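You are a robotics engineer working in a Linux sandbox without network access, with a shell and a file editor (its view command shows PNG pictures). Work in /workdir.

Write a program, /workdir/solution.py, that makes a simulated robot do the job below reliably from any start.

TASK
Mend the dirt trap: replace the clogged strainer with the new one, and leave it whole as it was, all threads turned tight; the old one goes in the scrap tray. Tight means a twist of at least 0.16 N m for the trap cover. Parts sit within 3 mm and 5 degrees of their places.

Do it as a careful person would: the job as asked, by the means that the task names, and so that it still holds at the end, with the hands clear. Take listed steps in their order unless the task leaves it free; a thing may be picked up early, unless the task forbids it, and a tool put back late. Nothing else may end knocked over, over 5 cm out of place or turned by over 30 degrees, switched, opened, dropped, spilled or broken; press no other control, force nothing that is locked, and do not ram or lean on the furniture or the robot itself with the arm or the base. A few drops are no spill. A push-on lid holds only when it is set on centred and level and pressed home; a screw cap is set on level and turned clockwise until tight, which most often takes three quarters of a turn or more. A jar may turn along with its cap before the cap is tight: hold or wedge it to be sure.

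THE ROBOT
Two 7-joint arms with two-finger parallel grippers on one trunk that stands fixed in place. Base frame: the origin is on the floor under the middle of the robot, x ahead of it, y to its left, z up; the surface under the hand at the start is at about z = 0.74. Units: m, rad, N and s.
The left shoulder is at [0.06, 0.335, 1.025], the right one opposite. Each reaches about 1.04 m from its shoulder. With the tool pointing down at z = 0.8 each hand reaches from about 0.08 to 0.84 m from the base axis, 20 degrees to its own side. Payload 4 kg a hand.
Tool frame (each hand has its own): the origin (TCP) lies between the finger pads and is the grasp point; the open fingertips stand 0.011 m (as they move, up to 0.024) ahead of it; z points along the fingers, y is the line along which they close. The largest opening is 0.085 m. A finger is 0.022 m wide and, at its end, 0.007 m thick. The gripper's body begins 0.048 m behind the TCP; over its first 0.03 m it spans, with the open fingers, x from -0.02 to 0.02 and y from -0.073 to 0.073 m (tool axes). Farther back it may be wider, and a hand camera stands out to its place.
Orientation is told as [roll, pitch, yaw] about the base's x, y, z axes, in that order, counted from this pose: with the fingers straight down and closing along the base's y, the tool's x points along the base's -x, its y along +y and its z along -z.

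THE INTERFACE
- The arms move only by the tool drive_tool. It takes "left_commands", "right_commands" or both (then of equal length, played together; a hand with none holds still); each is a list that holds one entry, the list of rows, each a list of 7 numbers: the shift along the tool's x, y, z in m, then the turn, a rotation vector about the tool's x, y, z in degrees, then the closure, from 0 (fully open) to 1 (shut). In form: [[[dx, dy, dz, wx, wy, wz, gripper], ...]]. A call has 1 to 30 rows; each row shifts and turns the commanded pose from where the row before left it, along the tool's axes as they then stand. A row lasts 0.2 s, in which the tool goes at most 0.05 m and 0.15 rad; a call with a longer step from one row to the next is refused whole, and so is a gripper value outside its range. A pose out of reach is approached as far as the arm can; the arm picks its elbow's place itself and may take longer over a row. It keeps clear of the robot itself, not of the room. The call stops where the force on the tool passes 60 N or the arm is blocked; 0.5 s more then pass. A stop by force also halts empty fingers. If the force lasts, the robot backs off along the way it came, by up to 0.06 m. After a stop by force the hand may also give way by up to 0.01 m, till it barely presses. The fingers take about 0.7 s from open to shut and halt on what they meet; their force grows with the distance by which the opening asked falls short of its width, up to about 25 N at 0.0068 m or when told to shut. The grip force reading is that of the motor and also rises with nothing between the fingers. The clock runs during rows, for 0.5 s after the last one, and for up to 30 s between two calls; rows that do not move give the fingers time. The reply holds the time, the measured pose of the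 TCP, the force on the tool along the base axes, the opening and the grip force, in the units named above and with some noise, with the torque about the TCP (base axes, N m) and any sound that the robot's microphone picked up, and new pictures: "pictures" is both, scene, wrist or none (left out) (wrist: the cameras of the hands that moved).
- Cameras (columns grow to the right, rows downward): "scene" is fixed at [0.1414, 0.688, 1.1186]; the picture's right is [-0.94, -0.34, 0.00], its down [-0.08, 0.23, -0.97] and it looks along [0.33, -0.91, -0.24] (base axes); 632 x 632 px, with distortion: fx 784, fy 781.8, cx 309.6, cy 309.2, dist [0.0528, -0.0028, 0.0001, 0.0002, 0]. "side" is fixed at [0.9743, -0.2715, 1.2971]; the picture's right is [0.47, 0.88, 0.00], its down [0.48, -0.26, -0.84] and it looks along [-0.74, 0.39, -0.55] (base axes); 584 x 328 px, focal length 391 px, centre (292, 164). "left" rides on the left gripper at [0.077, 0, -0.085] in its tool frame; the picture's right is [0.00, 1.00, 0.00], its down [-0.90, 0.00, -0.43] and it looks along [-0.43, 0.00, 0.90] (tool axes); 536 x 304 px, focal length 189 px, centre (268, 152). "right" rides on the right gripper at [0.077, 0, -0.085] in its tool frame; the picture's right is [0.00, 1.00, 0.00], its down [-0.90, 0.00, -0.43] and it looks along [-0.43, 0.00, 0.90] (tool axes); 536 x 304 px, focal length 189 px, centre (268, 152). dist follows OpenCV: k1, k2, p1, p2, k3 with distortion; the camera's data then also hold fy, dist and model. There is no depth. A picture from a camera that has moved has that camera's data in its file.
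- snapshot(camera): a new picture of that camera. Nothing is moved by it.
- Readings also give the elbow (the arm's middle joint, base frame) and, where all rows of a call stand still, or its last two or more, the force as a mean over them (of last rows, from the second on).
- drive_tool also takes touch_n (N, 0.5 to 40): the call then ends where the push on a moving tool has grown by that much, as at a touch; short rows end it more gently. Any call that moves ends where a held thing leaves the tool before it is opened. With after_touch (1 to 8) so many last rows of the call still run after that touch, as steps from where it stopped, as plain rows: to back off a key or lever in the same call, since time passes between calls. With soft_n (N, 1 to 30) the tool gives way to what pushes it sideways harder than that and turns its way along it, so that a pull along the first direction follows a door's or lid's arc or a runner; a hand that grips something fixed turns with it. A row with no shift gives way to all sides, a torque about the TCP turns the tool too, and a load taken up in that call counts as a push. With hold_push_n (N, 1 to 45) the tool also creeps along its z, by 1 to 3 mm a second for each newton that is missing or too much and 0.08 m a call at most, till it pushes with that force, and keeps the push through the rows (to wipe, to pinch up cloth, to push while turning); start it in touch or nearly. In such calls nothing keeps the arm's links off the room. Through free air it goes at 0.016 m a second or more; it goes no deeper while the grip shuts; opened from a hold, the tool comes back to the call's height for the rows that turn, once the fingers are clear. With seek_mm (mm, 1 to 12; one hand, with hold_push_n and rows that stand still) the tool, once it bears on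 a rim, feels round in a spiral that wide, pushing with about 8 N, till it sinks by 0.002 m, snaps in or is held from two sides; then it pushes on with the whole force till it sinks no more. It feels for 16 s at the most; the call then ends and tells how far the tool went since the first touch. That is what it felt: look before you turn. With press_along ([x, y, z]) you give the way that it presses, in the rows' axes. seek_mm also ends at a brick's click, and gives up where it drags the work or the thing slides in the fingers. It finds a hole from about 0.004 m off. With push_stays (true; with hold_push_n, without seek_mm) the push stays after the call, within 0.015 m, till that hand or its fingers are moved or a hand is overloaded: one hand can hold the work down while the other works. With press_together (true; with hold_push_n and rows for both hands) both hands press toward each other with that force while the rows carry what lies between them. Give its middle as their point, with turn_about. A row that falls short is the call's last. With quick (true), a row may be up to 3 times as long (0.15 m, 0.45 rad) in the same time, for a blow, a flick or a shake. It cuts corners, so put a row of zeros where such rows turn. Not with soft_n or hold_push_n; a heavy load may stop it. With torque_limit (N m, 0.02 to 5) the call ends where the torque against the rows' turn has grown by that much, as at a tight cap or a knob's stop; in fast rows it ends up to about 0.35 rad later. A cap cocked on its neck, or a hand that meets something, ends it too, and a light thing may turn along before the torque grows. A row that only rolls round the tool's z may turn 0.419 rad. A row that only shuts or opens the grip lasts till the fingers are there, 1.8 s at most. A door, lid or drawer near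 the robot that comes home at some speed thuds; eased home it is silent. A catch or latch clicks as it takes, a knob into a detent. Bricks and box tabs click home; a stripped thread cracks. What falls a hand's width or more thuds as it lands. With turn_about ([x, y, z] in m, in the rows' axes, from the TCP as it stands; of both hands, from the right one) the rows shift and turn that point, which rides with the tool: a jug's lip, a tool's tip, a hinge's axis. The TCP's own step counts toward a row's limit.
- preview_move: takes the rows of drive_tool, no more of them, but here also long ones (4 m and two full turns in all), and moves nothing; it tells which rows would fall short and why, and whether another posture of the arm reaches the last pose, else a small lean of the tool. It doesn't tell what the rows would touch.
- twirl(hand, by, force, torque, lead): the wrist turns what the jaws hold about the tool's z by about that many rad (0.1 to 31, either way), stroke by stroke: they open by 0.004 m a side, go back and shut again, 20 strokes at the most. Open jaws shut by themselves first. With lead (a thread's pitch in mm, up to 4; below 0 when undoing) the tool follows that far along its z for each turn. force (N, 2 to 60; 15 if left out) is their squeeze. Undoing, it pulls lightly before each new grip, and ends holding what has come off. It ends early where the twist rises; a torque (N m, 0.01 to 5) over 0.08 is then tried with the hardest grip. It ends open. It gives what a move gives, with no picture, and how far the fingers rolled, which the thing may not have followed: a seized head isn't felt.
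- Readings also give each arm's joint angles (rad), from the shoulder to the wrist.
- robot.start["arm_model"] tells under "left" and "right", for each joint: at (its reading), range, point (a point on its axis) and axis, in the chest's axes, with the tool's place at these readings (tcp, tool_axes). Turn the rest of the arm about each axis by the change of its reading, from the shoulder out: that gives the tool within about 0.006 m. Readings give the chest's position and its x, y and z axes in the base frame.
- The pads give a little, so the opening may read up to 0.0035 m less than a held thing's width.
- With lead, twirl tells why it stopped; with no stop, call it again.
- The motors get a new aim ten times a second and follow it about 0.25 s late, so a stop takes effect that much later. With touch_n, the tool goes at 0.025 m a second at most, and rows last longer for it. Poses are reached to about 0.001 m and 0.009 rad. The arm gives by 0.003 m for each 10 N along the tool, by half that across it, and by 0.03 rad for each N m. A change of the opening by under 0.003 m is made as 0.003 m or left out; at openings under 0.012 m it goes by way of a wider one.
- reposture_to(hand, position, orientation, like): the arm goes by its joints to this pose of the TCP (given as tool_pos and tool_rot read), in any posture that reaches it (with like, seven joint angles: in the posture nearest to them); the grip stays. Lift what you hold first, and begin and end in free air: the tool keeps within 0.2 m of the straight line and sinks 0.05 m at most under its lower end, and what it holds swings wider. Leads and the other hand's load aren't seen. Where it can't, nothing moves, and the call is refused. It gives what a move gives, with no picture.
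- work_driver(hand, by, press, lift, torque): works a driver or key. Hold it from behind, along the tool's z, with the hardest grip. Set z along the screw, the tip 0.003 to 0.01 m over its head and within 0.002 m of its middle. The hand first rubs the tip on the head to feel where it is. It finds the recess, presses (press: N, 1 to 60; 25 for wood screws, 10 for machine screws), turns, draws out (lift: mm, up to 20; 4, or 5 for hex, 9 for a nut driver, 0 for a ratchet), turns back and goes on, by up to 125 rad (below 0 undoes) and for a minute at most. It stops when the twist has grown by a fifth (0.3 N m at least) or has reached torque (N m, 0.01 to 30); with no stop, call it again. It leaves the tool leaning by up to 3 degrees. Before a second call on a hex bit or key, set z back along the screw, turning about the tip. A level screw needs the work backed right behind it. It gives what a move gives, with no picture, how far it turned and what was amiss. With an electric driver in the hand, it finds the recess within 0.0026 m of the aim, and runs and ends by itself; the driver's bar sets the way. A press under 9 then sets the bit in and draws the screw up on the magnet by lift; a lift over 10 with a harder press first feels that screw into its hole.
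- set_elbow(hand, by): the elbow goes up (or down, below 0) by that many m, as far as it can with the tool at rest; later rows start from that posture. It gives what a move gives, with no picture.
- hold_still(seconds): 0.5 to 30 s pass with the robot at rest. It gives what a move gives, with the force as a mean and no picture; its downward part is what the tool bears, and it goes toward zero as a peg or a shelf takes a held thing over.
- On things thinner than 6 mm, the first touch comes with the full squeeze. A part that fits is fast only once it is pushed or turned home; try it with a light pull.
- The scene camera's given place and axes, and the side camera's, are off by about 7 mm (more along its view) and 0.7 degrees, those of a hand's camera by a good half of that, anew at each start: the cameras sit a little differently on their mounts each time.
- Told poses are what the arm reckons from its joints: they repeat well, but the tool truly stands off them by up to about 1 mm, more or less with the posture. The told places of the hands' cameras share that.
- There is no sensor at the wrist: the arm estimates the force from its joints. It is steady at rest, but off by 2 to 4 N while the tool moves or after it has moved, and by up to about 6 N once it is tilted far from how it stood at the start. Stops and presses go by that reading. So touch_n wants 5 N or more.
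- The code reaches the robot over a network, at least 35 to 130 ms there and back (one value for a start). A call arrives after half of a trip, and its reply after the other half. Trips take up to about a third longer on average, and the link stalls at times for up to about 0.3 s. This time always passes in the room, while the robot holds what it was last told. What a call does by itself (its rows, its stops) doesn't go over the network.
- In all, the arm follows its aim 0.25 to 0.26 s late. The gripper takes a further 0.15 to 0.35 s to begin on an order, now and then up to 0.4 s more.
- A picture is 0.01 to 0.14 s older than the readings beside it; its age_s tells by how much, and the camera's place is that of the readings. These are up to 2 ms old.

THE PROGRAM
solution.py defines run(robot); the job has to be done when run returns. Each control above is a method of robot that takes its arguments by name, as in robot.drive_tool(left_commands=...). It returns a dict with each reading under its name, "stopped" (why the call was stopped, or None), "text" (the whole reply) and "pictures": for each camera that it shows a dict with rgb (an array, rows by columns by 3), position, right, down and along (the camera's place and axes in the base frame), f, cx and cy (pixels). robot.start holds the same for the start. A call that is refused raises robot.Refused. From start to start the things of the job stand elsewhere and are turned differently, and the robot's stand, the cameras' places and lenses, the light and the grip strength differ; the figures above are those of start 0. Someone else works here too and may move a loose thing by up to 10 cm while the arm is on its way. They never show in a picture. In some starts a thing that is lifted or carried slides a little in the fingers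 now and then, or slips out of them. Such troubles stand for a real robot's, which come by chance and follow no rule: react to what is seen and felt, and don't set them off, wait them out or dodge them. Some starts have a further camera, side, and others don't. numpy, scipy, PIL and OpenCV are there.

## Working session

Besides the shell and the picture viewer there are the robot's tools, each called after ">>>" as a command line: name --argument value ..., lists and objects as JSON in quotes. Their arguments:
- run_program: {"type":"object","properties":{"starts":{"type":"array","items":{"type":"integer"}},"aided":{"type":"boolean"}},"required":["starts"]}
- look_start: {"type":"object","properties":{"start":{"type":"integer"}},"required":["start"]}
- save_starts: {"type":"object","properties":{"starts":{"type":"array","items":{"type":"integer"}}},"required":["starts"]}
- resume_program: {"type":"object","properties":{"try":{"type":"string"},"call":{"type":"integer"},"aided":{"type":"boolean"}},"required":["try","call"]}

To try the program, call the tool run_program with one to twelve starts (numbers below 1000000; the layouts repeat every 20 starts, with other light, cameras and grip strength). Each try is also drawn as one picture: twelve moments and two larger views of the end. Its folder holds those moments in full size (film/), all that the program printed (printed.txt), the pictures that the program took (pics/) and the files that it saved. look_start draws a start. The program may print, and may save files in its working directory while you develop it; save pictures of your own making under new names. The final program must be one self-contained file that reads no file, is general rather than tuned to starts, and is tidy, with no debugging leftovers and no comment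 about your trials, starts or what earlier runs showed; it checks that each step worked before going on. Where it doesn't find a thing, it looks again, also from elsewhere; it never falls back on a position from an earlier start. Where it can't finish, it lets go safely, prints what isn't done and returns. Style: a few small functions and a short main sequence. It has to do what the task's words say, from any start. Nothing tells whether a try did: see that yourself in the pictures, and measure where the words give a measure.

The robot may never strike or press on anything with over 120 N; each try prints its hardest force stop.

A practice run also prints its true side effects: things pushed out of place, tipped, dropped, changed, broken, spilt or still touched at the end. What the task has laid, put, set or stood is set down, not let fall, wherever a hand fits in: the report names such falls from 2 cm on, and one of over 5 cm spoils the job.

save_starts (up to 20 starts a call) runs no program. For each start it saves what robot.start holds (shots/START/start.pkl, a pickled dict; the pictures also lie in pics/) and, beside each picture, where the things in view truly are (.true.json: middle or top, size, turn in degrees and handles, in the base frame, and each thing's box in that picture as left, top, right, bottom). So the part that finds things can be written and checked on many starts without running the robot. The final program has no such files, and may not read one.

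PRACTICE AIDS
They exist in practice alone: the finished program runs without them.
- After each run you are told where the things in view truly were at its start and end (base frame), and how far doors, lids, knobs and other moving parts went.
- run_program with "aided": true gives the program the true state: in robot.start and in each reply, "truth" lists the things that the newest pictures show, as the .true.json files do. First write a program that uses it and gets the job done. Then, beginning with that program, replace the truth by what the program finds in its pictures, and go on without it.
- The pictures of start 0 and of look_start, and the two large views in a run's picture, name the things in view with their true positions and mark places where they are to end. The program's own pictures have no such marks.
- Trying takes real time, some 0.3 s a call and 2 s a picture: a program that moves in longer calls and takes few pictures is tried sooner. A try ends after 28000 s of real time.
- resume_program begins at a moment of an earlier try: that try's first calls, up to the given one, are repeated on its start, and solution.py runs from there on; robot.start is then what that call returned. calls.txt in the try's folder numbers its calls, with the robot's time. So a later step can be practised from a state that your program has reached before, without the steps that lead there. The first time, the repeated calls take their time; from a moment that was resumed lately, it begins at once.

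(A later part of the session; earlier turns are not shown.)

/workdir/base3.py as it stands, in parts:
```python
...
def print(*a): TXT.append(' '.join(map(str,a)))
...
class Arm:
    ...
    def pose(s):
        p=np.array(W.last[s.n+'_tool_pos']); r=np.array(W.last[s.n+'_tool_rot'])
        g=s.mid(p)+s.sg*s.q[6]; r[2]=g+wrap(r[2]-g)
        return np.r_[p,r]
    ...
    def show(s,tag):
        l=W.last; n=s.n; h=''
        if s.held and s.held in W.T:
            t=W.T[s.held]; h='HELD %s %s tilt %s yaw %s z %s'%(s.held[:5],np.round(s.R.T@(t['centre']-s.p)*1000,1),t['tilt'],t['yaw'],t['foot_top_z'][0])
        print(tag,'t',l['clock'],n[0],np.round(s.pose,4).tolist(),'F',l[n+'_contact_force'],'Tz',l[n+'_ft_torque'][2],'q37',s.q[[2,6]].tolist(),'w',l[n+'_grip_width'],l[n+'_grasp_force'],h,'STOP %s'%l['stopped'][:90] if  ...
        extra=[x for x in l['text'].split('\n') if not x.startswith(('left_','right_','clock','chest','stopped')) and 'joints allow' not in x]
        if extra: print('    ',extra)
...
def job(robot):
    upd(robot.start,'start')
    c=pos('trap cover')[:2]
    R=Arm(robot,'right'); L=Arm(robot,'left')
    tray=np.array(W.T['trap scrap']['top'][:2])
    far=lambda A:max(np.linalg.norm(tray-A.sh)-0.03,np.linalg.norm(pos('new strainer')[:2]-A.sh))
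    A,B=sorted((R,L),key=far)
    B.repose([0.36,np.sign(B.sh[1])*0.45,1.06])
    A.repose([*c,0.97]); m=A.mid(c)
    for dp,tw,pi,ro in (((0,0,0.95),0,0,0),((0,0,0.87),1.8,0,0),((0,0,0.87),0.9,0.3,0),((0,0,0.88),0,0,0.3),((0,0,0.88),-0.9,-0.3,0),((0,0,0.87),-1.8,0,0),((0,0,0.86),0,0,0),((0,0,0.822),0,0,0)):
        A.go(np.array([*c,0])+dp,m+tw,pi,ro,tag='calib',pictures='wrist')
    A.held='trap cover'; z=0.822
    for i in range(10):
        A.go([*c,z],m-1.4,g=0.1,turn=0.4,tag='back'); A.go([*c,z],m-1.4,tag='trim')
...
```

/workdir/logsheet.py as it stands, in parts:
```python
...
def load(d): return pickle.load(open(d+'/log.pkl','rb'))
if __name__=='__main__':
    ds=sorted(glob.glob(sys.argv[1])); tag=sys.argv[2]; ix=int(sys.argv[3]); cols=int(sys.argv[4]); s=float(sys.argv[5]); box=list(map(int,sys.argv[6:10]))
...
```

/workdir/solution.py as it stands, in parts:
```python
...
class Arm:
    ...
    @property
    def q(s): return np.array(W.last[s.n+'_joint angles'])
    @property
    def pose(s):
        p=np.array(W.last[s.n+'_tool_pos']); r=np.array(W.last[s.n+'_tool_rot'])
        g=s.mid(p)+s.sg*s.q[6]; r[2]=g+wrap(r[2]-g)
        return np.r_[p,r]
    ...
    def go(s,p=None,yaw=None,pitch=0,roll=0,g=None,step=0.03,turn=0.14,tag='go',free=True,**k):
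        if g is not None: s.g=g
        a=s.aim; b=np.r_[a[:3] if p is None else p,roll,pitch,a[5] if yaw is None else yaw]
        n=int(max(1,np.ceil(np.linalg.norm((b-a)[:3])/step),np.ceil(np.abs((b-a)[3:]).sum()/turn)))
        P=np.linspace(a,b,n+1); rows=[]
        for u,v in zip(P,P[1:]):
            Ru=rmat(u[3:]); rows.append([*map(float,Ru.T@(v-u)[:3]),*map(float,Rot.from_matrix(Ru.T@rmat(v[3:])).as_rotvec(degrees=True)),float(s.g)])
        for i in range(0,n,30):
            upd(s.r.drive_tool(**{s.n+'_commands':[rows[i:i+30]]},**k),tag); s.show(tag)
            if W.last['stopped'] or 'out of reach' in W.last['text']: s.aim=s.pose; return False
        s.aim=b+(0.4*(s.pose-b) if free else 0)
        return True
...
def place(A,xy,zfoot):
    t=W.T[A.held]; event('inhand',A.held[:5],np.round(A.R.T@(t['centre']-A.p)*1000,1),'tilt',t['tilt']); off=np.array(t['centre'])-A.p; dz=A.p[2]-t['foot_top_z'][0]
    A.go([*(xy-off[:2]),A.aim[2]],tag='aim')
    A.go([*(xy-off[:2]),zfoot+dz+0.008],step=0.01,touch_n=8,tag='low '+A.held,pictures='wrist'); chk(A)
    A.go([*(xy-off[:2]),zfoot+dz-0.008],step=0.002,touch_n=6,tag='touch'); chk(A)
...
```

View /workdir/pics/b.png

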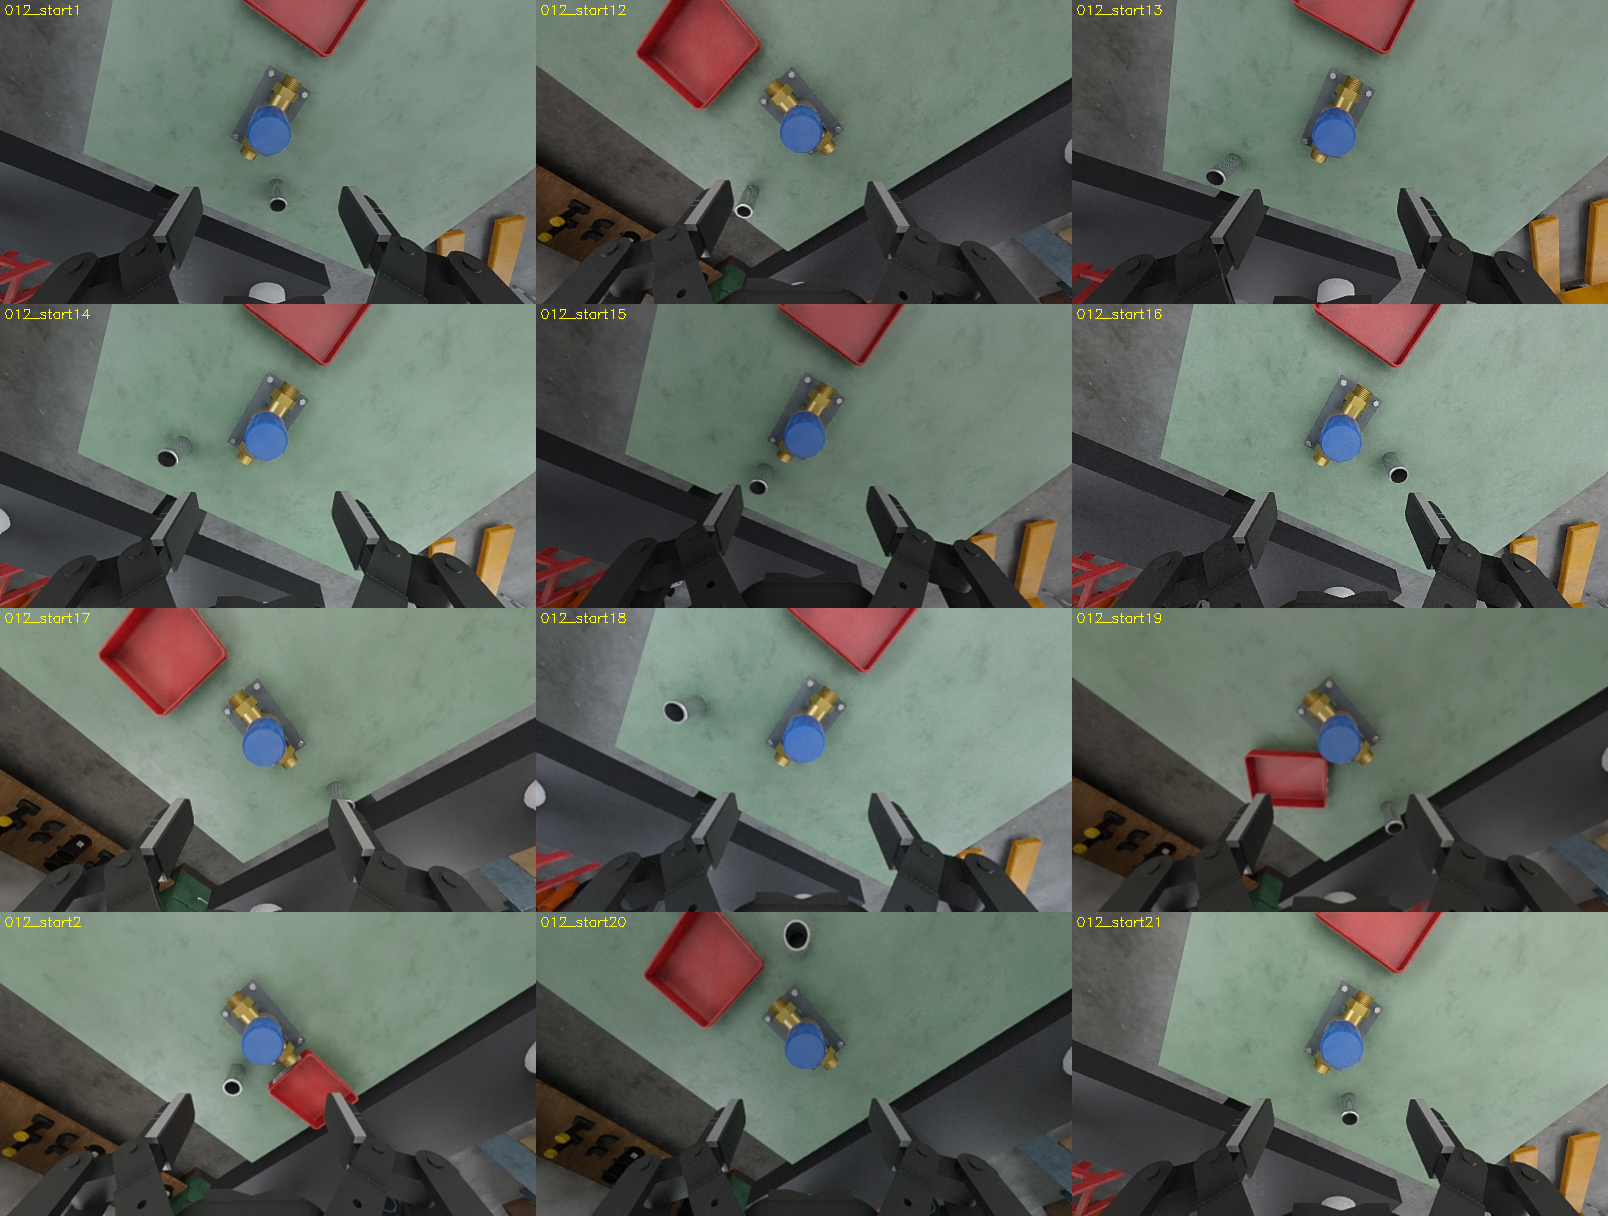

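View /workdir/pics/a.png

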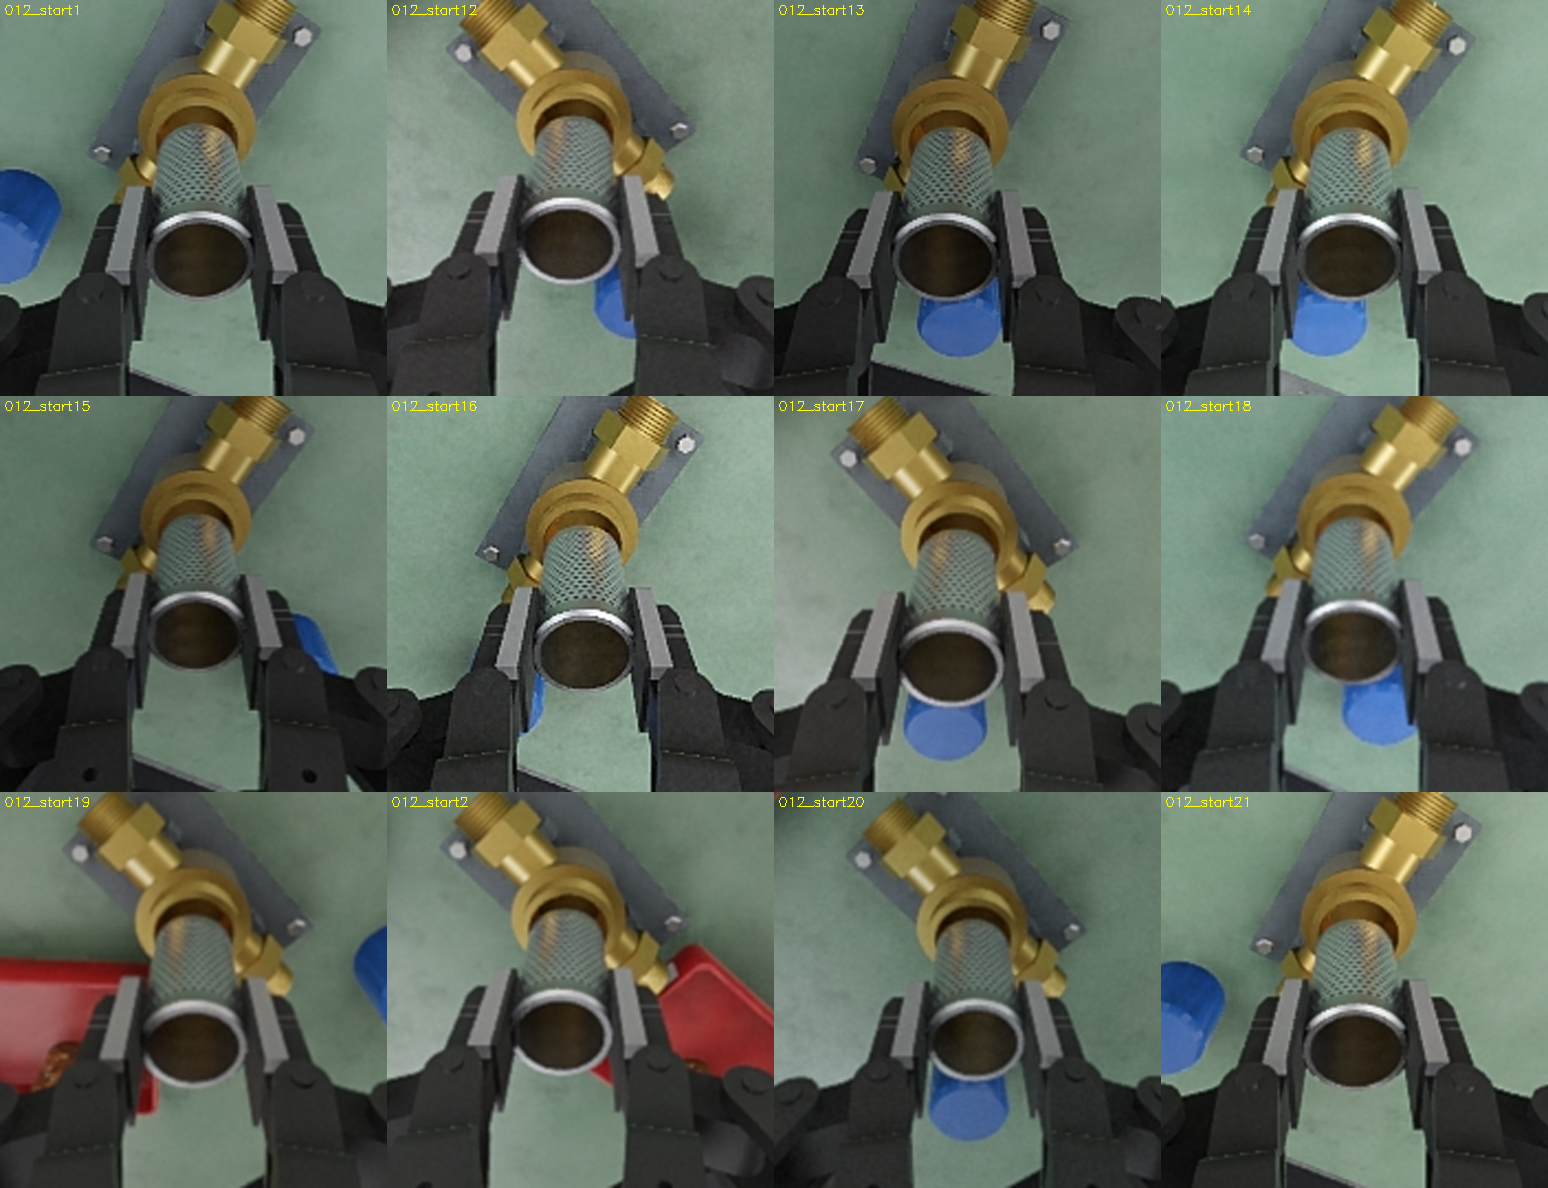

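```bash
cd /workdir && cat > vis0.py <<'E'
import numpy as np, cv2, pickle, glob
from scipy.ndimage import map_coordinates, gaussian_filter1d
from scipy.optimize import least_squares
from scipy.spatial.transform import Rotation as Rot
ANG=np.linspace(0,2*np.pi,72,endpoint=False); CIRCLE=np.c_[np.cos(ANG),np.sin(ANG)]
def rings(spec): return np.vstack([np.c_[r*CIRCLE,np.full(len(CIRCLE),z)] for r,z in spec])
class View:
    def __init__(s,pic,fix=np.zeros(6)):
        s.pic=pic; s.rgb=pic['rgb'].astype(np.float32); s.set(fix)
    def set(s,fix):
        p=s.pic; A=np.array([p['right'],p['down'],p['along']]).T
        s.at=np.array(p['position'])+A@fix[:3]; s.A=A@Rot.from_rotvec(fix[3:]).as_matrix(); s.f=p['f']; s.c=np.array([p['cx'],p['cy']])-0.5
        return s
    def px(s,P):
        q=(P-s.at)@s.A; return s.c+s.f*q[...,:2]/q[...,2:]
    def onplane(s,uv,z):
        d=s.A@np.r_[(np.array(uv)-s.c)/s.f,1]; return s.at+d*(z-s.at[2])/d[2]
    def outline(s,P):
        u=s.px(P); return u[(u@CIRCLE.T).argmax(0)]
    def extent(s,P): return (s.px(P)@CIRCLE.T).max(0)
def edges(img,rim,reach=4):
    st=np.arange(-reach,reach+.01,.1)
    at=rim[:,None]+st[:,None]*CIRCLE[:,None]
    prof=map_coordinates(img,[at[...,1],at[...,0]],order=1,mode='nearest')
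    sl=-gaussian_filter1d(prof,6,order=1,mode='nearest')*10
    return (rim*CIRCLE).sum(1)+st[sl.argmax(1)],sl.max(1)
def blue(v): return v.rgb[...,2]-v.rgb[...,:2].mean(2)
def dark(v): return -v.rgb.mean(2)
def load(d): return pickle.load(open(d+'/log.pkl','rb'))
E
cat > t1.py <<'E'
from vis0 import *
import sys
def ba(views,c0,spec,z=0.834,freez=False,ret=False):
    x=np.r_[np.zeros(6),c0,0]; M=rings(spec)
    for it in range(4):
        obs=[edges(blue(v),v.set(x[:6]).outline(M+[*x[6:8],z]),8 if it<2 else 3) for v in views]
        def res(x):
            r=[(v.set(x[:6]).extent(M+[*x[6:8],z])+x[8]-h)/0.3 for v,(h,w) in zip(views,obs)]
            return np.r_[np.concatenate(r),x[:3]/0.003,x[3:6]/0.006]
        s=least_squares(res,x,loss='soft_l1',x_scale=[1e-3]*8+[1]); x=s.x
    r=s.fun[:-6].reshape(len(views),-1)*0.3
    return x,r
if __name__=='__main__':
  spec=[(0.0248,-0.044),(0.0248,-0.003),(0.0218,0)]
  R=[]
  for d in sorted(glob.glob('runs/012_*')):
    L=load(d); E=[e for e in L if e['tag']=='calib']
    tc=np.array(E[0]['truth']['trap cover']['centre'][:2])
    V=[View(e['pic']) for e in E]
    x,r=ba(V,tc,spec); R.append(r)
    x2,r2=ba([V[i] for i in (0,1,5,6)],tc,spec)
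    print(d[-7:],np.round(x[:3]*1e3,1),np.round(np.degrees(x[3:6]),2),'err',np.round((x[6:8]-tc)*1e3,2),'dil %.2f'%x[8],'mad',np.round(np.median(np.abs(r),1),2),'| sub',np.round(x2[:3]*1e3,1),np.round(np.degrees(x2[3:6]),2),np.round((x2[6:8]-tc)*1e3,2))
  np.set_printoptions(linewidth=250,suppress=True)
  print(np.round(np.median(R,0)[:,::3],1))
E
python t1.py
```

```text
_start1 [-2.4  1.1  3.2] [0.01 0.31 0.09] err [ 0.47 -0.89] dil -0.40 mad [0.29 0.11 0.3  0.35 0.29 0.2  0.2  0.21] | sub [-2.1  0.4  1.2] [-0.18  0.2   0.25] [ 0.44 -0.86]
start12 [ 1.9  2.2 -1.6] [-0.27  0.3  -0.92] err [ 1.07 -0.03] dil -0.06 mad [0.13 0.26 0.17 0.16 0.23 0.27 0.47 0.23] | sub [ 2.8  3.1 -1.6] [-0.03 -0.01 -0.  ] [ 1.05 -0.2 ]
start13 [6.5 0.1 0.2] [ 0.32 -0.08  0.54] err [1.33 1.44] dil -0.34 mad [0.24 0.25 0.66 0.35 0.26 0.25 0.2  0.44] | sub [ 5.  -0.8 -2.1] [0.07 0.43 0.02] [1.26 1.3 ]
start14 [ 1.   0.4 -0. ] [0.44 0.36 0.33] err [0.18 1.76] dil -0.32 mad [0.22 0.12 0.23 0.28 0.22 0.18 0.2  0.32] | sub [ 0.6  0.2 -1.9] [0.38 0.45 0.23] [0.17 1.77]
start15 [ -1.3   1.6 -11.5] [-0.19  0.32 -0.42] err [ 0.69 -1.12] dil 0.02 mad [0.13 0.33 0.27 0.3  0.64 0.17 0.18 0.2 ] | sub [ -0.4   2.2 -11.2] [-0.05  0.03  0.07] [ 0.61 -1.19]
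start16 [-1.9 -0.9 -5. ] [ 0.23  0.36 -0.5 ] err [-0.45  1.42] dil -0.40 mad [0.2  0.2  0.15 0.4  0.3  0.2  0.3  0.25] | sub [-1.3 -1.  -6.5] [0.22 0.12 0.02] [-0.4   1.23]
start17 [ 3.5 -2.2  1.9] [ 0.52  0.26 -0.6 ] err [-0.91  1.06] dil 0.02 mad [0.09 0.28 0.45 0.13 0.25 0.18 0.2  0.38] | sub [ 4.4 -2.5  1.6] [ 0.44  0.   -0.15] [-0.95  1.06]
start18 [ 0.5  1.1 -3.3] [-0.14 -0.05 -0.67] err [-1.27  0.79] dil -0.31 mad [0.31 0.32 0.4  0.48 0.22 0.49 0.32 0.41] | sub [ 0.6  0.5 -6.2] [-0.32 -0.12 -0.18] [-1.31  0.74]
start19 [-0.1  0.6 -1.1] [0.31 0.18 0.36] err [0.18 1.  ] dil 0.11 mad [0.19 0.21 0.21 0.21 0.21 0.31 0.29 0.3 ] | sub [-0.4  1.1 -1.2] [0.5  0.31 0.1 ] [0.24 0.91]
_start2 [ 3.9  2.2 -2.4] [-0.12  0.61 -0.13] err [0.77 0.94] dil -0.14 mad [0.14 0.27 0.23 0.17 0.23 0.36 0.27 0.34] | sub [ 4.7  2.3 -3. ] [-0.12  0.39  0.22] [0.74 0.95]
start20 [ -1.3  -2.6 -11. ] [-0.11 -0.23  0.51] err [-1.06  1.07] dil 0.03 mad [0.14 0.16 0.26 0.23 0.37 0.27 0.17 0.25] | sub [ -2.1  -1.3 -10.4] [ 0.25  0.01 -0.05] [-1.1   1.01]
start21 [-1.1  1.5 -1.2] [ 0.45  0.37 -0.8 ] err [0.92 0.47] dil -0.31 mad [0.21 0.31 0.19 0.31 0.3  0.11 0.29 0.3 ] | sub [-0.5  1.1 -3.1] [0.36 0.14 0.09] [1.06 0.52]
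[[-0.4 -0.3 -0.2 -0.1 -0.  -0.1 -0.2 -0.1 -0.1 -0.2 -0.3 -0.4 -0.3 -0.3  0.1  0.2 -0.   0.1  0.1 -0.1 -0.2 -0.1  0.  -0.3]
 [ 0.2  0.1 -0.1  0.2  0.1 -0.  -0.1  0.1  0.2  0.4  0.3  0.2 -0.  -0.2 -0.2 -0.1 -0.3 -0.1  0.2 -0.  -0.1  0.1  0.1 -0.2]
 [-0.2 -0.   0.1 -0.2  0.   0.1 -0.  -0.1  0.1  0.2  0.3  0.  -0.1 -0.2 -0.   0.2  0.2  0.3  0.3  0.4  0.2  0.3  0.3 -0.2]
 [ 0.2  0.4  0.4  0.2  0.1 -0.   0.2  0.2  0.3 -0.  -0.3 -0.5 -0.1 -0.2 -0.3 -0.1 -0.2 -0.  -0.1 -0.1  0.   0.2 -0.1  0.1]
 [ 0.1  0.2  0.1  0.1 -0.3 -0.6 -0.7 -0.7 -0.6  0.1  0.2  0.1  0.1  0.   0.  -0.1 -0.2 -0.1  0.1 -0.  -0.1 -0.2  0.   0.1]
 [ 0.2  0.2  0.3  0.2  0.1 -0.  -0.1 -0.   0.1  0.3  0.2  0.2 -0.  -0.1  0.1  0.1  0.   0.1  0.1 -0.1 -0.2 -0.1 -0.1 -0.2]
 [-0.4 -0.2  0.1  0.3  0.1 -0.2 -0.4  0.   0.4  0.7  0.6  0.2  0.1  0.   0.3  0.  -0.1 -0.   0.1 -0.3 -0.3 -0.1 -0.1 -0.4]
 [ 0.1  0.9  1.   0.1 -0.9 -0.9 -0.9 -0.9 -0.9 -0.   0.8  0.5  0.3 -0.   0.  -0.1 -0.1  0.   0.2 -0.1 -0.2  0.   0.   0.1]]
```

```bash
cd /workdir && sed -i "s/s.c=np.array(\[p\['cx'\],p\['cy'\]\])-0.5/s.c=np.array([p['cx'],p['cy']])/" vis0.py && cat > t2.py <<'E'
from vis0 import *
from t1 import ba
np.set_printoptions(linewidth=250,suppress=True)
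spec=[(0.0246,-0.044),(0.0246,-0.003),(0.0216,0)]
def fit(v,img,M,p0,sig,reach=(4,3,2)):
    x=np.zeros(4)
    for rc in reach:
        h,w=edges(img,v.outline(M+p0+x[:3]),rc)
        s=least_squares(lambda x:np.r_[(v.extent(M+p0+x[:3])+x[3]-h)/0.3,x/sig],x,loss='cauchy',x_scale=[1e-3]*3+[1]); x=s.x
    return p0+x[:3],x[3],s.fun[:-4]*0.3
for d in sorted(glob.glob('runs/012_*'))+sorted(glob.glob('runs/011_*')):
    L=load(d); E=[e for e in L if e['tag']=='calib']
    tc=np.array(E[0]['truth']['trap cover']['centre'][:2])
    x,r=ba([View(E[i]['pic']) for i in (0,1,5,6)],tc,spec); err=x[6:8]-tc
    out=''
    for e in L:
        if e['tag'] in('over new strainer','near new strainer','carried new strainer','left new strainer'):
            v=View(e['pic'],x[:6]); t=e['truth']['new strainer']; p0=np.r_[t['centre'][:2]+err,t['foot_top_z'][1]]
            p,dil,r=fit(v,dark(v),rings([(0.0122,0)]),p0,[0.01,0.01,1e-5,3])
            n=e['cam']; R=Rot.from_euler('xyz',e['state'][n+'_tool_rot']).as_matrix()@np.diag([-1,1,-1])
            out+=' %s%.1f/%.2f'%(np.round((R.T@(p-p0))[:2]*1e3,1),dil,np.median(abs(r)))
    print(d[-7:],out)
E
python t2.py
```

```text
_start1  [-0.6  0.1]-0.0/0.08 [-0.8  0.1]0.1/0.09 [-0.5 -0.1]0.1/0.09 [-0.7  0.3]0.1/0.09 [-0.5  0.1]0.1/0.08 [-0.8  0.4]0.2/0.11 [-0.5  0.2]0.1/0.08
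start12  [-0.3  0.4]-0.2/0.09 [-0.9  0.4]-0.1/0.08 [-0.9  0. ]-0.1/0.08 [-0.7  0.1]-0.1/0.10 [-1.   0.1]0.0/0.07 [-0.7 -0.4]-0.0/0.11 [-0.3  0.4]-0.2/0.07
start13  [-0.7  0.8]0.0/0.07 [-0.5  0.5]0.1/0.08 [-0.6  0.3]0.1/0.05 [-0.9  0.2]0.2/0.09 [-1.3  0.4]0.5/0.12 [-0.2 -0.4]0.4/0.10 [-0.3  0.9]0.2/0.11
start14  [-0.2 -0.1]-0.1/0.07 [-0.6 -0. ]-0.0/0.08 [-0.5 -0.1]0.1/0.07 [-0.5 -0.3]0.0/0.06 [-0.6 -0.3]0.1/0.09 [-0.3  0.1]0.1/0.11 [-0.4  0.6]0.1/0.08
start15  [0.  0.2]-0.1/0.09 [0.3 0.4]-0.1/0.08 [-0.1  0.1]-0.0/0.05 [-0.2  0.1]0.0/0.09 [-0.3  0.1]0.0/0.06 [ 0.1 -0.2]0.1/0.24 [-0.5  0.8]-0.0/0.08
start16  [ 0.1 -1.2]-0.1/0.10 [-0.1 -0.9]-0.1/0.06 [ 0.1 -0.8]0.0/0.06 [ 0.2 -0.5]-0.0/0.10 [ 0.  -0.7]0.0/0.10 [0.3 0.5]0.1/0.11 [-1.   0.7]0.1/0.07
start17  [0.2 1.2]-0.3/0.06 [-0.   0.9]-0.2/0.06 [-0.1  1. ]-0.2/0.07 [-0.1  1. ]-0.2/0.09 [-0.1  0.8]-0.1/0.06 [-0.1  0.6]-0.1/0.11 [-0.1  0. ]-0.2/0.06
start18  [-0.4  0.9]-0.1/0.07 [-0.3  0.2]-0.0/0.05 [-0.5  0.3]0.1/0.06 [-0.6  0.5]0.1/0.07 [-0.3  0.2]0.2/0.06 [ 0.  -0.8]1.0/0.23 [-0.   0.8]0.1/0.12
start19  [-1.2  0.1]-0.5/0.05 [-0.9 -0.5]-0.4/0.03 [-1.3 -0.3]-0.4/0.09 [-1.2 -0.3]-0.4/0.05 [-1.3 -0.2]-0.3/0.07 [-1.1 -0.2]-0.1/0.06 [-0.7 -0.1]-0.3/0.09
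_start2  [-0.5 -0.2]-0.5/0.08 [-0.7 -0.4]-0.4/0.06 [-0.8 -0.5]-0.5/0.05 [-0.8 -0.5]-0.4/0.07 [-0.5 -0.5]-0.4/0.08 [-1.2  0.1]-0.2/0.08 [-0.5 -0.2]-0.3/0.00
start20  [ 0.2 -0. ]-0.3/0.05 [-0.3  0.2]-0.3/0.07 [-0. -0.]-0.3/0.02 [-0.3 -0.1]-0.3/0.06 [-0.5  0.2]-0.3/0.06 [-0.1  0.2]-0.1/0.09 [-0.2  0.8]-0.3/0.10
start21  [-0.7 -0.1]-0.1/0.09 [-0.9 -0.2]0.0/0.09 [-0.8 -0. ]0.1/0.09 [-1.  -0.1]0.1/0.10 [-1.1 -0.3]0.1/0.12 [-0.8 -0.3]0.2/0.09 [-0.4  0.7]0.0/0.09
_start1 
start11  [-0.8  0.1]-0.3/0.05 [-0.8  0.1]-0.4/0.05 [-0.7 -0. ]-0.3/0.05 [-0.8 -0.2]-0.3/0.02 [-0.3  0. ]-0.4/0.08 [ 0.  -0.3]-0.2/0.13 [-0.5 -0.4]-0.2/0.06
```

```bash
cd /workdir && python - <<'E'
import pickle
s=pickle.load(open('shots/0/start.pkl','rb'))
for side in('left','right'):
    m=s['arm_model'][side]; print(side,[j['range'] for j in m['joints']] if 'joints' in m else m)
E
cat > hand1.py <<'E'
import cv2
import numpy as np
from scipy.spatial.transform import Rotation

BENCH = 0.74
PINCH = 0.011


def wrap(angle):
    return (angle + np.pi) % (2 * np.pi) - np.pi


def tool_axes(pose):
    return Rotation.from_euler("xyz", pose[3:] + [0, 0, np.pi]).as_matrix() @ np.diag([-1, 1, -1])


def tcp(pose):
    return pose[:3] - PINCH * tool_axes(pose)[:, 2]


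class Hand:
    def __init__(self, robot, side):
        self.robot, self.side, self.reply = robot, side, robot.start
        self.sign = 1 if side == "right" else -1
        self.shoulder = np.array([0.06, -0.335 * self.sign])
        self.closure, self.aim = 0.0, self.pose()

    def read(self, name):
        return self.reply[f"{self.side}_{name}"]

    def outward(self, place):
        x, y = place[:2] - self.shoulder
        return np.arctan2(y, x)

    def pose(self):
        pose = np.r_[self.read("tool_pos"), self.read("tool_rot")] - [0, 0, 0, 0, 0, np.pi]
        wrist = self.outward(pose) + self.sign * self.read("joint angles")[6]
        pose[5] = wrist + wrap(pose[5] - wrist)
        pose[:3] += PINCH * tool_axes(pose)[:, 2]
        return pose

    def swing_to(self, place):
        pose = np.r_[place, 0, 0, self.outward(np.array(place))]
        posture = [self.sign * pose[5], 0.7, 0, 1.5, 0, 1.0, 0]
        self.reply = self.robot.reposture_to(hand=self.side, position=tcp(pose).tolist(),
                                             orientation=[0, 0, wrap(pose[5] + np.pi)], like=posture)
        self.aim = self.pose()

    def move(self, xy=None, z=None, heading=None, lean=None, closure=None, step=0.03, turn=0.14, **options):
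        goal = self.aim * [1, 1, 1, 0, 1, 1]
        for part, value in ((slice(2), xy), (2, z), (4, lean), (5, heading)):
            if value is not None:
                goal[part] = value
        self.closure = self.closure if closure is None else closure
        way = goal - self.aim
        count = int(max(np.linalg.norm(way[:3]) / step, abs(way[3:]).sum() / turn)) + 1
        path, rows = np.linspace(self.aim, goal, count + 1), []
        for a, b in zip(path, path[1:]):
            spin = Rotation.from_matrix(tool_axes(a).T @ tool_axes(b)).as_rotvec(degrees=True)
            rows.append(np.r_[(tcp(b) - tcp(a)) @ tool_axes(a), spin, self.closure].tolist())
        for first in range(0, count, 30):
            self.reply = self.robot.drive_tool(**{f"{self.side}_commands": [rows[first:first + 30]]}, **options)
            if self.reply["stopped"] or "out of reach" in self.reply["text"]:
                self.aim = self.pose()
                return False
        self.aim = goal + (0.4 * (self.pose() - goal) if self.closure < 1 else 0)
        return True
E
cat > spy.py <<'E'


import pickle as _pk, builtins as _b
class Spy:
    def __init__(s, robot):
        s.r = robot; s.Refused = robot.Refused; s.start = robot.start; s.log = []; s.txt = []; s.T = {}; s.tag = ''; s.n = 0; s.last = robot.start
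        s.note('start', {}, robot.start)
    def note(s, name, args, rep):
        if 'clock' in rep: s.last = rep
        for x in rep.get('truth', []): s.T[x['name']] = x
        for k, p in rep.get('pictures', {}).items():
            s.log.append(dict(tag=s.tag, n=s.n, cam=k, pic=p, truth=dict(s.T), state={a: b for a, b in s.last.items() if a not in ('pictures', 'truth', 'text', 'arm_model')}))
        side = args.get('hand') or ('left' if 'left_commands' in args else 'right' if 'right_commands' in args else None)
        line = '%d %s %s %s' % (s.n, s.tag, name, {k: v for k, v in args.items() if 'commands' not in k and k not in ('hand', 'like', 'position', 'orientation')})
        if side and 'clock' in rep:
            g = lambda k: rep[side + '_' + k]
            line += ' t%s %s %s %s F%s Tz%s q%s w%s/%s' % (rep['clock'], side[0], g('tool_pos'), g('tool_rot'), g('contact_force'), g('ft_torque')[2], np.round(g('joint angles'), 1).tolist(), g('grip_width'), g('grasp_force'))
            extra = [x for x in rep['text'].split('\n') if not x.startswith(('left_', 'right_', 'clock', 'chest')) and 'joints allow' not in x and 'picture' not in x]
            if extra: line += '\n      ' + ' | '.join(extra)[:400]
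        s.txt.append(line)
    def __getattr__(s, name):
        def call(**args):
            s.n += 1; rep = getattr(s.r, name)(**args); s.note(name, args, rep); return rep
        return call
    def say(s, *a):
        s.txt.append('>>> ' + ' '.join(map(str, a))); _b.print(*a)
_run = run
def run(robot):
    spy = Spy(robot); globals()['print'] = spy.say; globals()['SPY'] = spy
    try: _run(spy)
    except Exception:
        import traceback; spy.say(traceback.format_exc()[-1200:])
    _pk.dump(spy.log, open('log.pkl', 'wb')); open('log.txt', 'w').write('\n'.join(spy.txt))
E
cat > exp1.py <<'E'

def pos(n): return np.array(SPY.T[n]['centre'])
def views(h,n,tag):
    c=pos(n)
    for z,tw in ((0.94,0),(0.86,0),(0.86,1.6),(0.86,-1.6),(0.86,-2.8)):
        SPY.tag=tag; h.move(c[:2],z,h.outward(c)+tw,lean=0,pictures='wrist')
    SPY.tag=''; h.move(heading=h.outward(c))
def run(robot):
    c=pos('trap cover'); n='new strainer'
    hands=[Hand(robot,s) for s in('left','right')]
    h,o=sorted(hands,key=lambda h:np.linalg.norm(pos(n)[:2]-h.shoulder))
    o.swing_to([0.36,-0.45*o.sign,1.05]); h.swing_to([*c[:2],0.96])
    for k in range(6):
        p=pos(n); home=p if k==0 else home
        h.move(p[:2],0.87,h.outward(p),closure=0.2); h.move(z=0.787,step=0.01); h.move(closure=1); h.move(z=0.86)
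        h.move(home[:2]+[0.02*(-1)**k,0.0],closure=0.3,step=0.004)
        robot.hold_still(seconds=1.5); robot.snapshot(camera=h.side)
        print(np.round(h.aim[:3],3),SPY.T[n])
        if SPY.T[n]['tilt']>10: break
    views(h,n,'fallen')
E
cat hand1.py exp1.py spy.py > solution.py
```

```text
left {'at': [-0.08779, 0.33318, -0.38345, 1.51355, 0.12671, 1.31825, 2.83372], 'range': [[-3.05433, 3.05433], [-2.19911, 2.19911], [-3.05433, 3.05433], [0.03491, 2.53073], [-3.05433, 3.05433], [-2.04204, 2.04204], [-3.05433, 3.05433]], 'point': [[0.06, 0.33, -0.1284], [0.0595, 0.3354, 0.0], [0.1275, 0.3477, 0.1988], [0.1944, 0.3477, 0.3984], [0.385, 0.2804, 0.3473], [0.4827, 0.2491, 0.3209], [0.4828, 0.2489, 0.1535]], 'axis': [[0.0, 0.0, -1.0], [-0.0876, 0.9962, 0.0], [0.3259, 0.0287, 0.945], [0.2709, 0.9548, -0.1224], [0.9229, -0.2937, -0.2488], [0.3033, 0.9529, 0.0001], [0.001, -0.0002, -1.0]], 'slides': [False, False, False, False, False, False, False], 'tcp': [0.483, 0.2489, 0.0114], 'tool_axes': [[-1.0, 0.0003, -0.001], [0.0003, 1.0, -0.0002], [0.001, -0.0002, -1.0]]}
right {'at': [-0.32969, 0.54158, -0.95173, 1.47917, 0.44506, 1.34739, 2.49024], 'range': [[-3.05433, 3.05433], [-2.19911, 2.19911], [-3.05433, 3.05433], [0.03491, 2.53073], [-3.05433, 3.05433], [-2.04204, 2.04204], [-3.05433, 3.05433]], 'point': [[0.06, -0.33, -0.1284], [0.0583, -0.3351, 0.0], [0.1588, -0.3762, 0.1803], [0.2584, -0.4064, 0.3632], [0.417, -0.2781, 0.3202], [0.4991, -0.2153, 0.2969], [0.4993, -0.215, 0.1295]], 'axis': [[0.0, 0.0, 1.0], [0.3238, 0.9461, 0.0], [-0.4877, 0.1669, -0.8569], [-0.4725, 0.7749, 0.4198], [-0.7756, -0.5918, 0.2195], [-0.6066, 0.795, -0.0002], [-0.0018, -0.0011, 1.0]], 'slides': [False, False, False, False, False, False, False], 'tcp': [0.4995, -0.2148, -0.0126], 'tool_axes':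 [[-1.0, -0.0005, -0.0018], [-0.0005, 1.0, 0.0011], [0.0018, 0.0011, -1.0]]}
```

>>> run_program --starts '[12,13,16,18]' --aided true

```text
start 12: the program ran to its end; ended at 48 s after 15 calls; force stops 0; side effects: none; picture: runs/013_start12/film.png
truly, at the start (base frame, m): new strainer middle [0.372, 0.182, 0.768], turned 41.0 degrees; trap cover middle [0.42, 0.01, 0.812], turned -180.0 degrees; trap scrap top [0.575, 0.05, 0.744], turned -180.0 degrees; scrap tray middle [0.575, 0.05, 0.754], turned -180.0 degrees
truly, at the end (base frame, m): new strainer middle [0.211, -0.025, 0.06], turned -32.0 degrees; trap cover middle [0.42, 0.01, 0.812], turned -180.0 degrees; trap scrap top [0.575, 0.05, 0.744], turned -180.0 degrees; scrap tray middle [0.575, 0.05, 0.754], turned -180.0 degrees
[0.392 0.182 0.86 ] {'name': 'new strainer', 'centre': [0.211, -0.025, 0.06], 'size': [0.03, 0.03, 0.056], 'yaw': -32.0, 'tilt': 90, 'foot_top_z': [0.042, 0.079]}

start 13: the program ran to its end; ended at 45 s after 15 calls; force stops 0; side effects: none; picture: runs/013_start13/film.png
truly, at the start (base frame, m): new strainer middle [0.324, -0.012, 0.768], turned 73.0 degrees; trap cover middle [0.47, -0.14, 0.812], turned -180.0 degrees; trap scrap top [0.625, -0.1, 0.744], turned -180.0 degrees; scrap tray middle [0.625, -0.1, 0.754], turned -180.0 degrees
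truly, at the end (base frame, m): new strainer middle [0.285, 0.07, 0.755], turned 19.0 degrees; trap cover middle [0.47, -0.14, 0.812], turned -180.0 degrees; trap scrap top [0.625, -0.1, 0.744], turned -180.0 degrees; scrap tray middle [0.625, -0.1, 0.754], turned -180.0 degrees
[ 0.344 -0.012  0.86 ] {'name': 'new strainer', 'centre': [0.285, 0.07, 0.755], 'size': [0.03, 0.03, 0.056], 'yaw': 19.0, 'tilt': 90, 'foot_top_z': [0.739, 0.771]}

start 16: the program ran to its end; ended at 58 s after 22 calls; force stops 0; side effects: none; picture: runs/013_start16/film.png
truly, at the start (base frame, m): new strainer middle [0.459, -0.198, 0.768], turned 162.0 degrees; trap cover middle [0.47, -0.09, 0.812], turned -180.0 degrees; trap scrap top [0.625, -0.05, 0.744], turned -180.0 degrees; scrap tray middle [0.625, -0.05, 0.754], turned -180.0 degrees
truly, at the end (base frame, m): new strainer middle [0.385, -0.259, 0.755], turned 91.0 degrees; trap cover middle [0.47, -0.09, 0.812], turned -180.0 degrees; trap scrap top [0.625, -0.05, 0.744], turned -180.0 degrees; scrap tray middle [0.625, -0.05, 0.754], turned -180.0 degrees
[ 0.479 -0.198  0.86 ] {'name': 'new strainer', 'centre': [0.439, -0.266, 0.768], 'size': [0.03, 0.03, 0.056], 'yaw': 161.0, 'tilt': 0, 'foot_top_z': [0.74, 0.796]}
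[ 0.439 -0.198  0.86 ] {'name': 'new strainer', 'centre': [0.385, -0.259, 0.755], 'size': [0.03, 0.03, 0.056], 'yaw': 91.0, 'tilt': 90, 'foot_top_z': [0.736, 0.774]}

start 18: the program ran to its end; ended at 46 s after 15 calls; force stops 0; side effects: none; picture: runs/013_start18/film.png
truly, at the start (base frame, m): new strainer middle [0.398, 0.111, 0.768], turned 68.0 degrees; trap cover middle [0.47, -0.04, 0.812], turned 180.0 degrees; trap scrap top [0.625, 0.0, 0.744], turned -180.0 degrees; scrap tray middle [0.625, 0.0, 0.754], turned -180.0 degrees
truly, at the end (base frame, m): new strainer middle [0.428, 0.135, 0.755], turned 133.0 degrees; trap cover middle [0.47, -0.04, 0.812], turned 180.0 degrees; trap scrap top [0.625, 0.0, 0.744], turned -180.0 degrees; scrap tray middle [0.625, 0.0, 0.754], turned -180.0 degrees
[0.418 0.111 0.86 ] {'name': 'new strainer', 'centre': [0.428, 0.135, 0.755], 'size': [0.03, 0.03, 0.056], 'yaw': 133.0, 'tilt': 90, 'foot_top_z': [0.734, 0.776]}
```

```bash
cd /workdir && cat > crop.py <<'E'
import sys,glob
from vis0 import *
# usage: crop.py glob tag thing cols half scale
ims=[]; half=int(sys.argv[5]); s=float(sys.argv[6]); cols=int(sys.argv[4])
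for d in sorted(glob.glob(sys.argv[1])):
    for e in load(d):
        if e['tag']==sys.argv[2] and e['cam'] in('left','right') and sys.argv[3] in e['truth'] and e['truth'][sys.argv[3]]['centre'][2]>0.7:
            v=View(e['pic']); u=v.px(np.array(e['truth'][sys.argv[3]]['centre']))
            im=cv2.getRectSubPix(e['pic']['rgb'],(2*half,2*half),tuple(map(float,np.round(u)+.5)))[:,:,::-1]
            im=cv2.resize(im,None,fx=s,fy=s,interpolation=cv2.INTER_CUBIC); cv2.putText(im,d.split('start')[-1]+' #%s'%e.get('n'),(4,14),0,0.45,(0,255,255),1); ims.append(im)
while len(ims)%cols: ims.append(np.zeros_like(ims[0]))
cv2.imwrite('pics/a.png',np.vstack([np.hstack(ims[k:k+cols]) for k in range(0,len(ims),cols)]))
E
python crop.py "runs/013_*" fallen "new strainer" 5 50 3; cat runs/013_start13/log.txt | cut -c1-250; python - <<'E'
from vis0 import *
for s in (13,16,18):
    print([ (e['truth']['new strainer']['centre'],e['truth']['new strainer']['yaw']) for e in load('runs/013_start%d'%s) if e['n']>0])
E
```

```text
0  start {}
1  reposture_to {} t7.6 l [0.3603, 0.4504, 1.0613] [0.003, -0.003, -2.78] F[2.0, -1.1, -0.1] Tz-0.01 q[-0.6, 0.1, -0.3, 1.8, 0.0, 1.3, 0.0] w0.0853/0.1
2  reposture_to {} t15.8 r [0.4697, -0.1398, 0.9706] [-0.003, 0.002, -2.693] F[-0.2, -0.4, 2.3] Tz0.04 q[0.3, 0.4, -0.3, 1.6, 0.1, 1.1, -0.1] w0.0853/0.0
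3  drive_tool {} t18.0 r [0.3249, -0.0118, 0.8805] [0.002, -0.004, -2.262] F[1.2, -0.5, 1.7] Tz0.15 q[0.6, 0.5, -0.4, 1.9, 0.2, 0.8, -0.2] w0.0685/0.1
4  drive_tool {} t20.3 r [0.3246, -0.0116, 0.7985] [-0.002, -0.004, -2.262] F[0.5, -0.1, 2.3] Tz0.16 q[0.7, 0.6, -0.3, 1.9, 0.3, 0.6, -0.3] w0.0685/0.1
5  drive_tool {} t21.9 r [0.3249, -0.0116, 0.7985] [-0.002, -0.004, -2.262] F[0.5, -0.4, 2.4] Tz0.19 q[0.7, 0.6, -0.3, 1.9, 0.3, 0.6, -0.3] w0.0295/30.5
6  drive_tool {} t23.0 r [0.3245, -0.0126, 0.872] [-0.002, -0.004, -2.262] F[1.3, 0.8, 0.7] Tz-0.14 q[0.6, 0.5, -0.4, 1.9, 0.2, 0.8, -0.2] w0.0295/30.9
7  drive_tool {} t24.6 r [0.3446, -0.012, 0.8713] [-0.002, -0.004, -2.262] F[0.9, 0.2, 1.0] Tz0.24 q[0.6, 0.5, -0.4, 1.8, 0.2, 0.8, -0.2] w0.0595/0.0
8  hold_still {'seconds': 1.5}
9  snapshot {'camera': 'right'}
>>> [ 0.344 -0.012  0.86 ] {'name': 'new strainer', 'centre': [0.285, 0.07, 0.755], 'size': [0.03, 0.03, 0.056], 'yaw': 19.0, 'tilt': 90, 'foot_top_z': [0.739, 0.771]}
10 fallen drive_tool {'pictures': 'wrist'} t28.2 r [0.2847, 0.0702, 0.9511] [0.002, -0.002, -2.079] F[2.6, -0.2, 0.0] Tz0.0 q[0.8, 0.5, -0.4, 1.6, 0.2, 1.1, -0.2] w0.0595/0.1
11 fallen drive_tool {'pictures': 'wrist'} t29.4 r [0.2847, 0.0703, 0.8708] [0.0, -0.002, -2.079] F[0.7, -0.8, 2.3] Tz0.2 q[0.8, 0.6, -0.4, 1.7, 0.3, 0.9, -0.2] w0.0595/0.0
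12 fallen drive_tool {'pictures': 'wrist'} t32.4 r [0.285, 0.0703, 0.8707] [0.007, -0.002, -0.473] F[-0.5, -0.6, -0.8] Tz0.04 q[0.5, 0.7, -0.8, 1.7, 0.6, 1.0, 1.1] w0.0595/0.0
13 fallen drive_tool {'pictures': 'wrist'} t37.5 r [0.2846, 0.0707, 0.8711] [-0.002, -0.002, 2.599] F[-0.1, 0.0, 0.2] Tz0.04 q[1.1, 0.5, 0.0, 1.7, -0.0, 0.9, -1.6] w0.0595/0.1
14 fallen drive_tool {'pictures': 'wrist'} t40.0 r [0.2853, 0.0704, 0.871] [-0.002, 0.002, 1.405] F[0.8, -1.2, 1.6] Tz0.08 q[1.3, 0.6, 0.4, 1.7, -0.3, 0.9, -2.6] w0.0595/0.0
15  drive_tool {} t44.9 r [0.2848, 0.0702, 0.871] [0.005, -0.003, -2.08] F[0.3, -0.1, -0.3] Tz0.03 q[0.8, 0.6, -0.4, 1.7, 0.3, 0.9, -0.2] w0.0595/0.0
[([0.285, 0.07, 0.755], 19.0), ([0.285, 0.07, 0.755], 19.0), ([0.285, 0.07, 0.755], 19.0), ([0.285, 0.07, 0.755], 19.0), ([0.285, 0.07, 0.755], 19.0), ([0.285, 0.07, 0.755], 19.0)]
[([0.439, -0.266, 0.768], 161.0), ([0.385, -0.259, 0.755], 91.0), ([0.385, -0.259, 0.755], 91.0), ([0.385, -0.259, 0.755], 91.0), ([0.385, -0.259, 0.755], 91.0), ([0.385, -0.259, 0.755], 91.0), ([0.385, -0.259, 0.755], 91.0)]
[([0.428, 0.135, 0.755], 133.0), ([0.428, 0.135, 0.755], 133.0), ([0.428, 0.135, 0.755], 133.0), ([0.428, 0.135, 0.755], 133.0), ([0.428, 0.135, 0.755], 133.0), ([0.428, 0.135, 0.755], 133.0)]
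```

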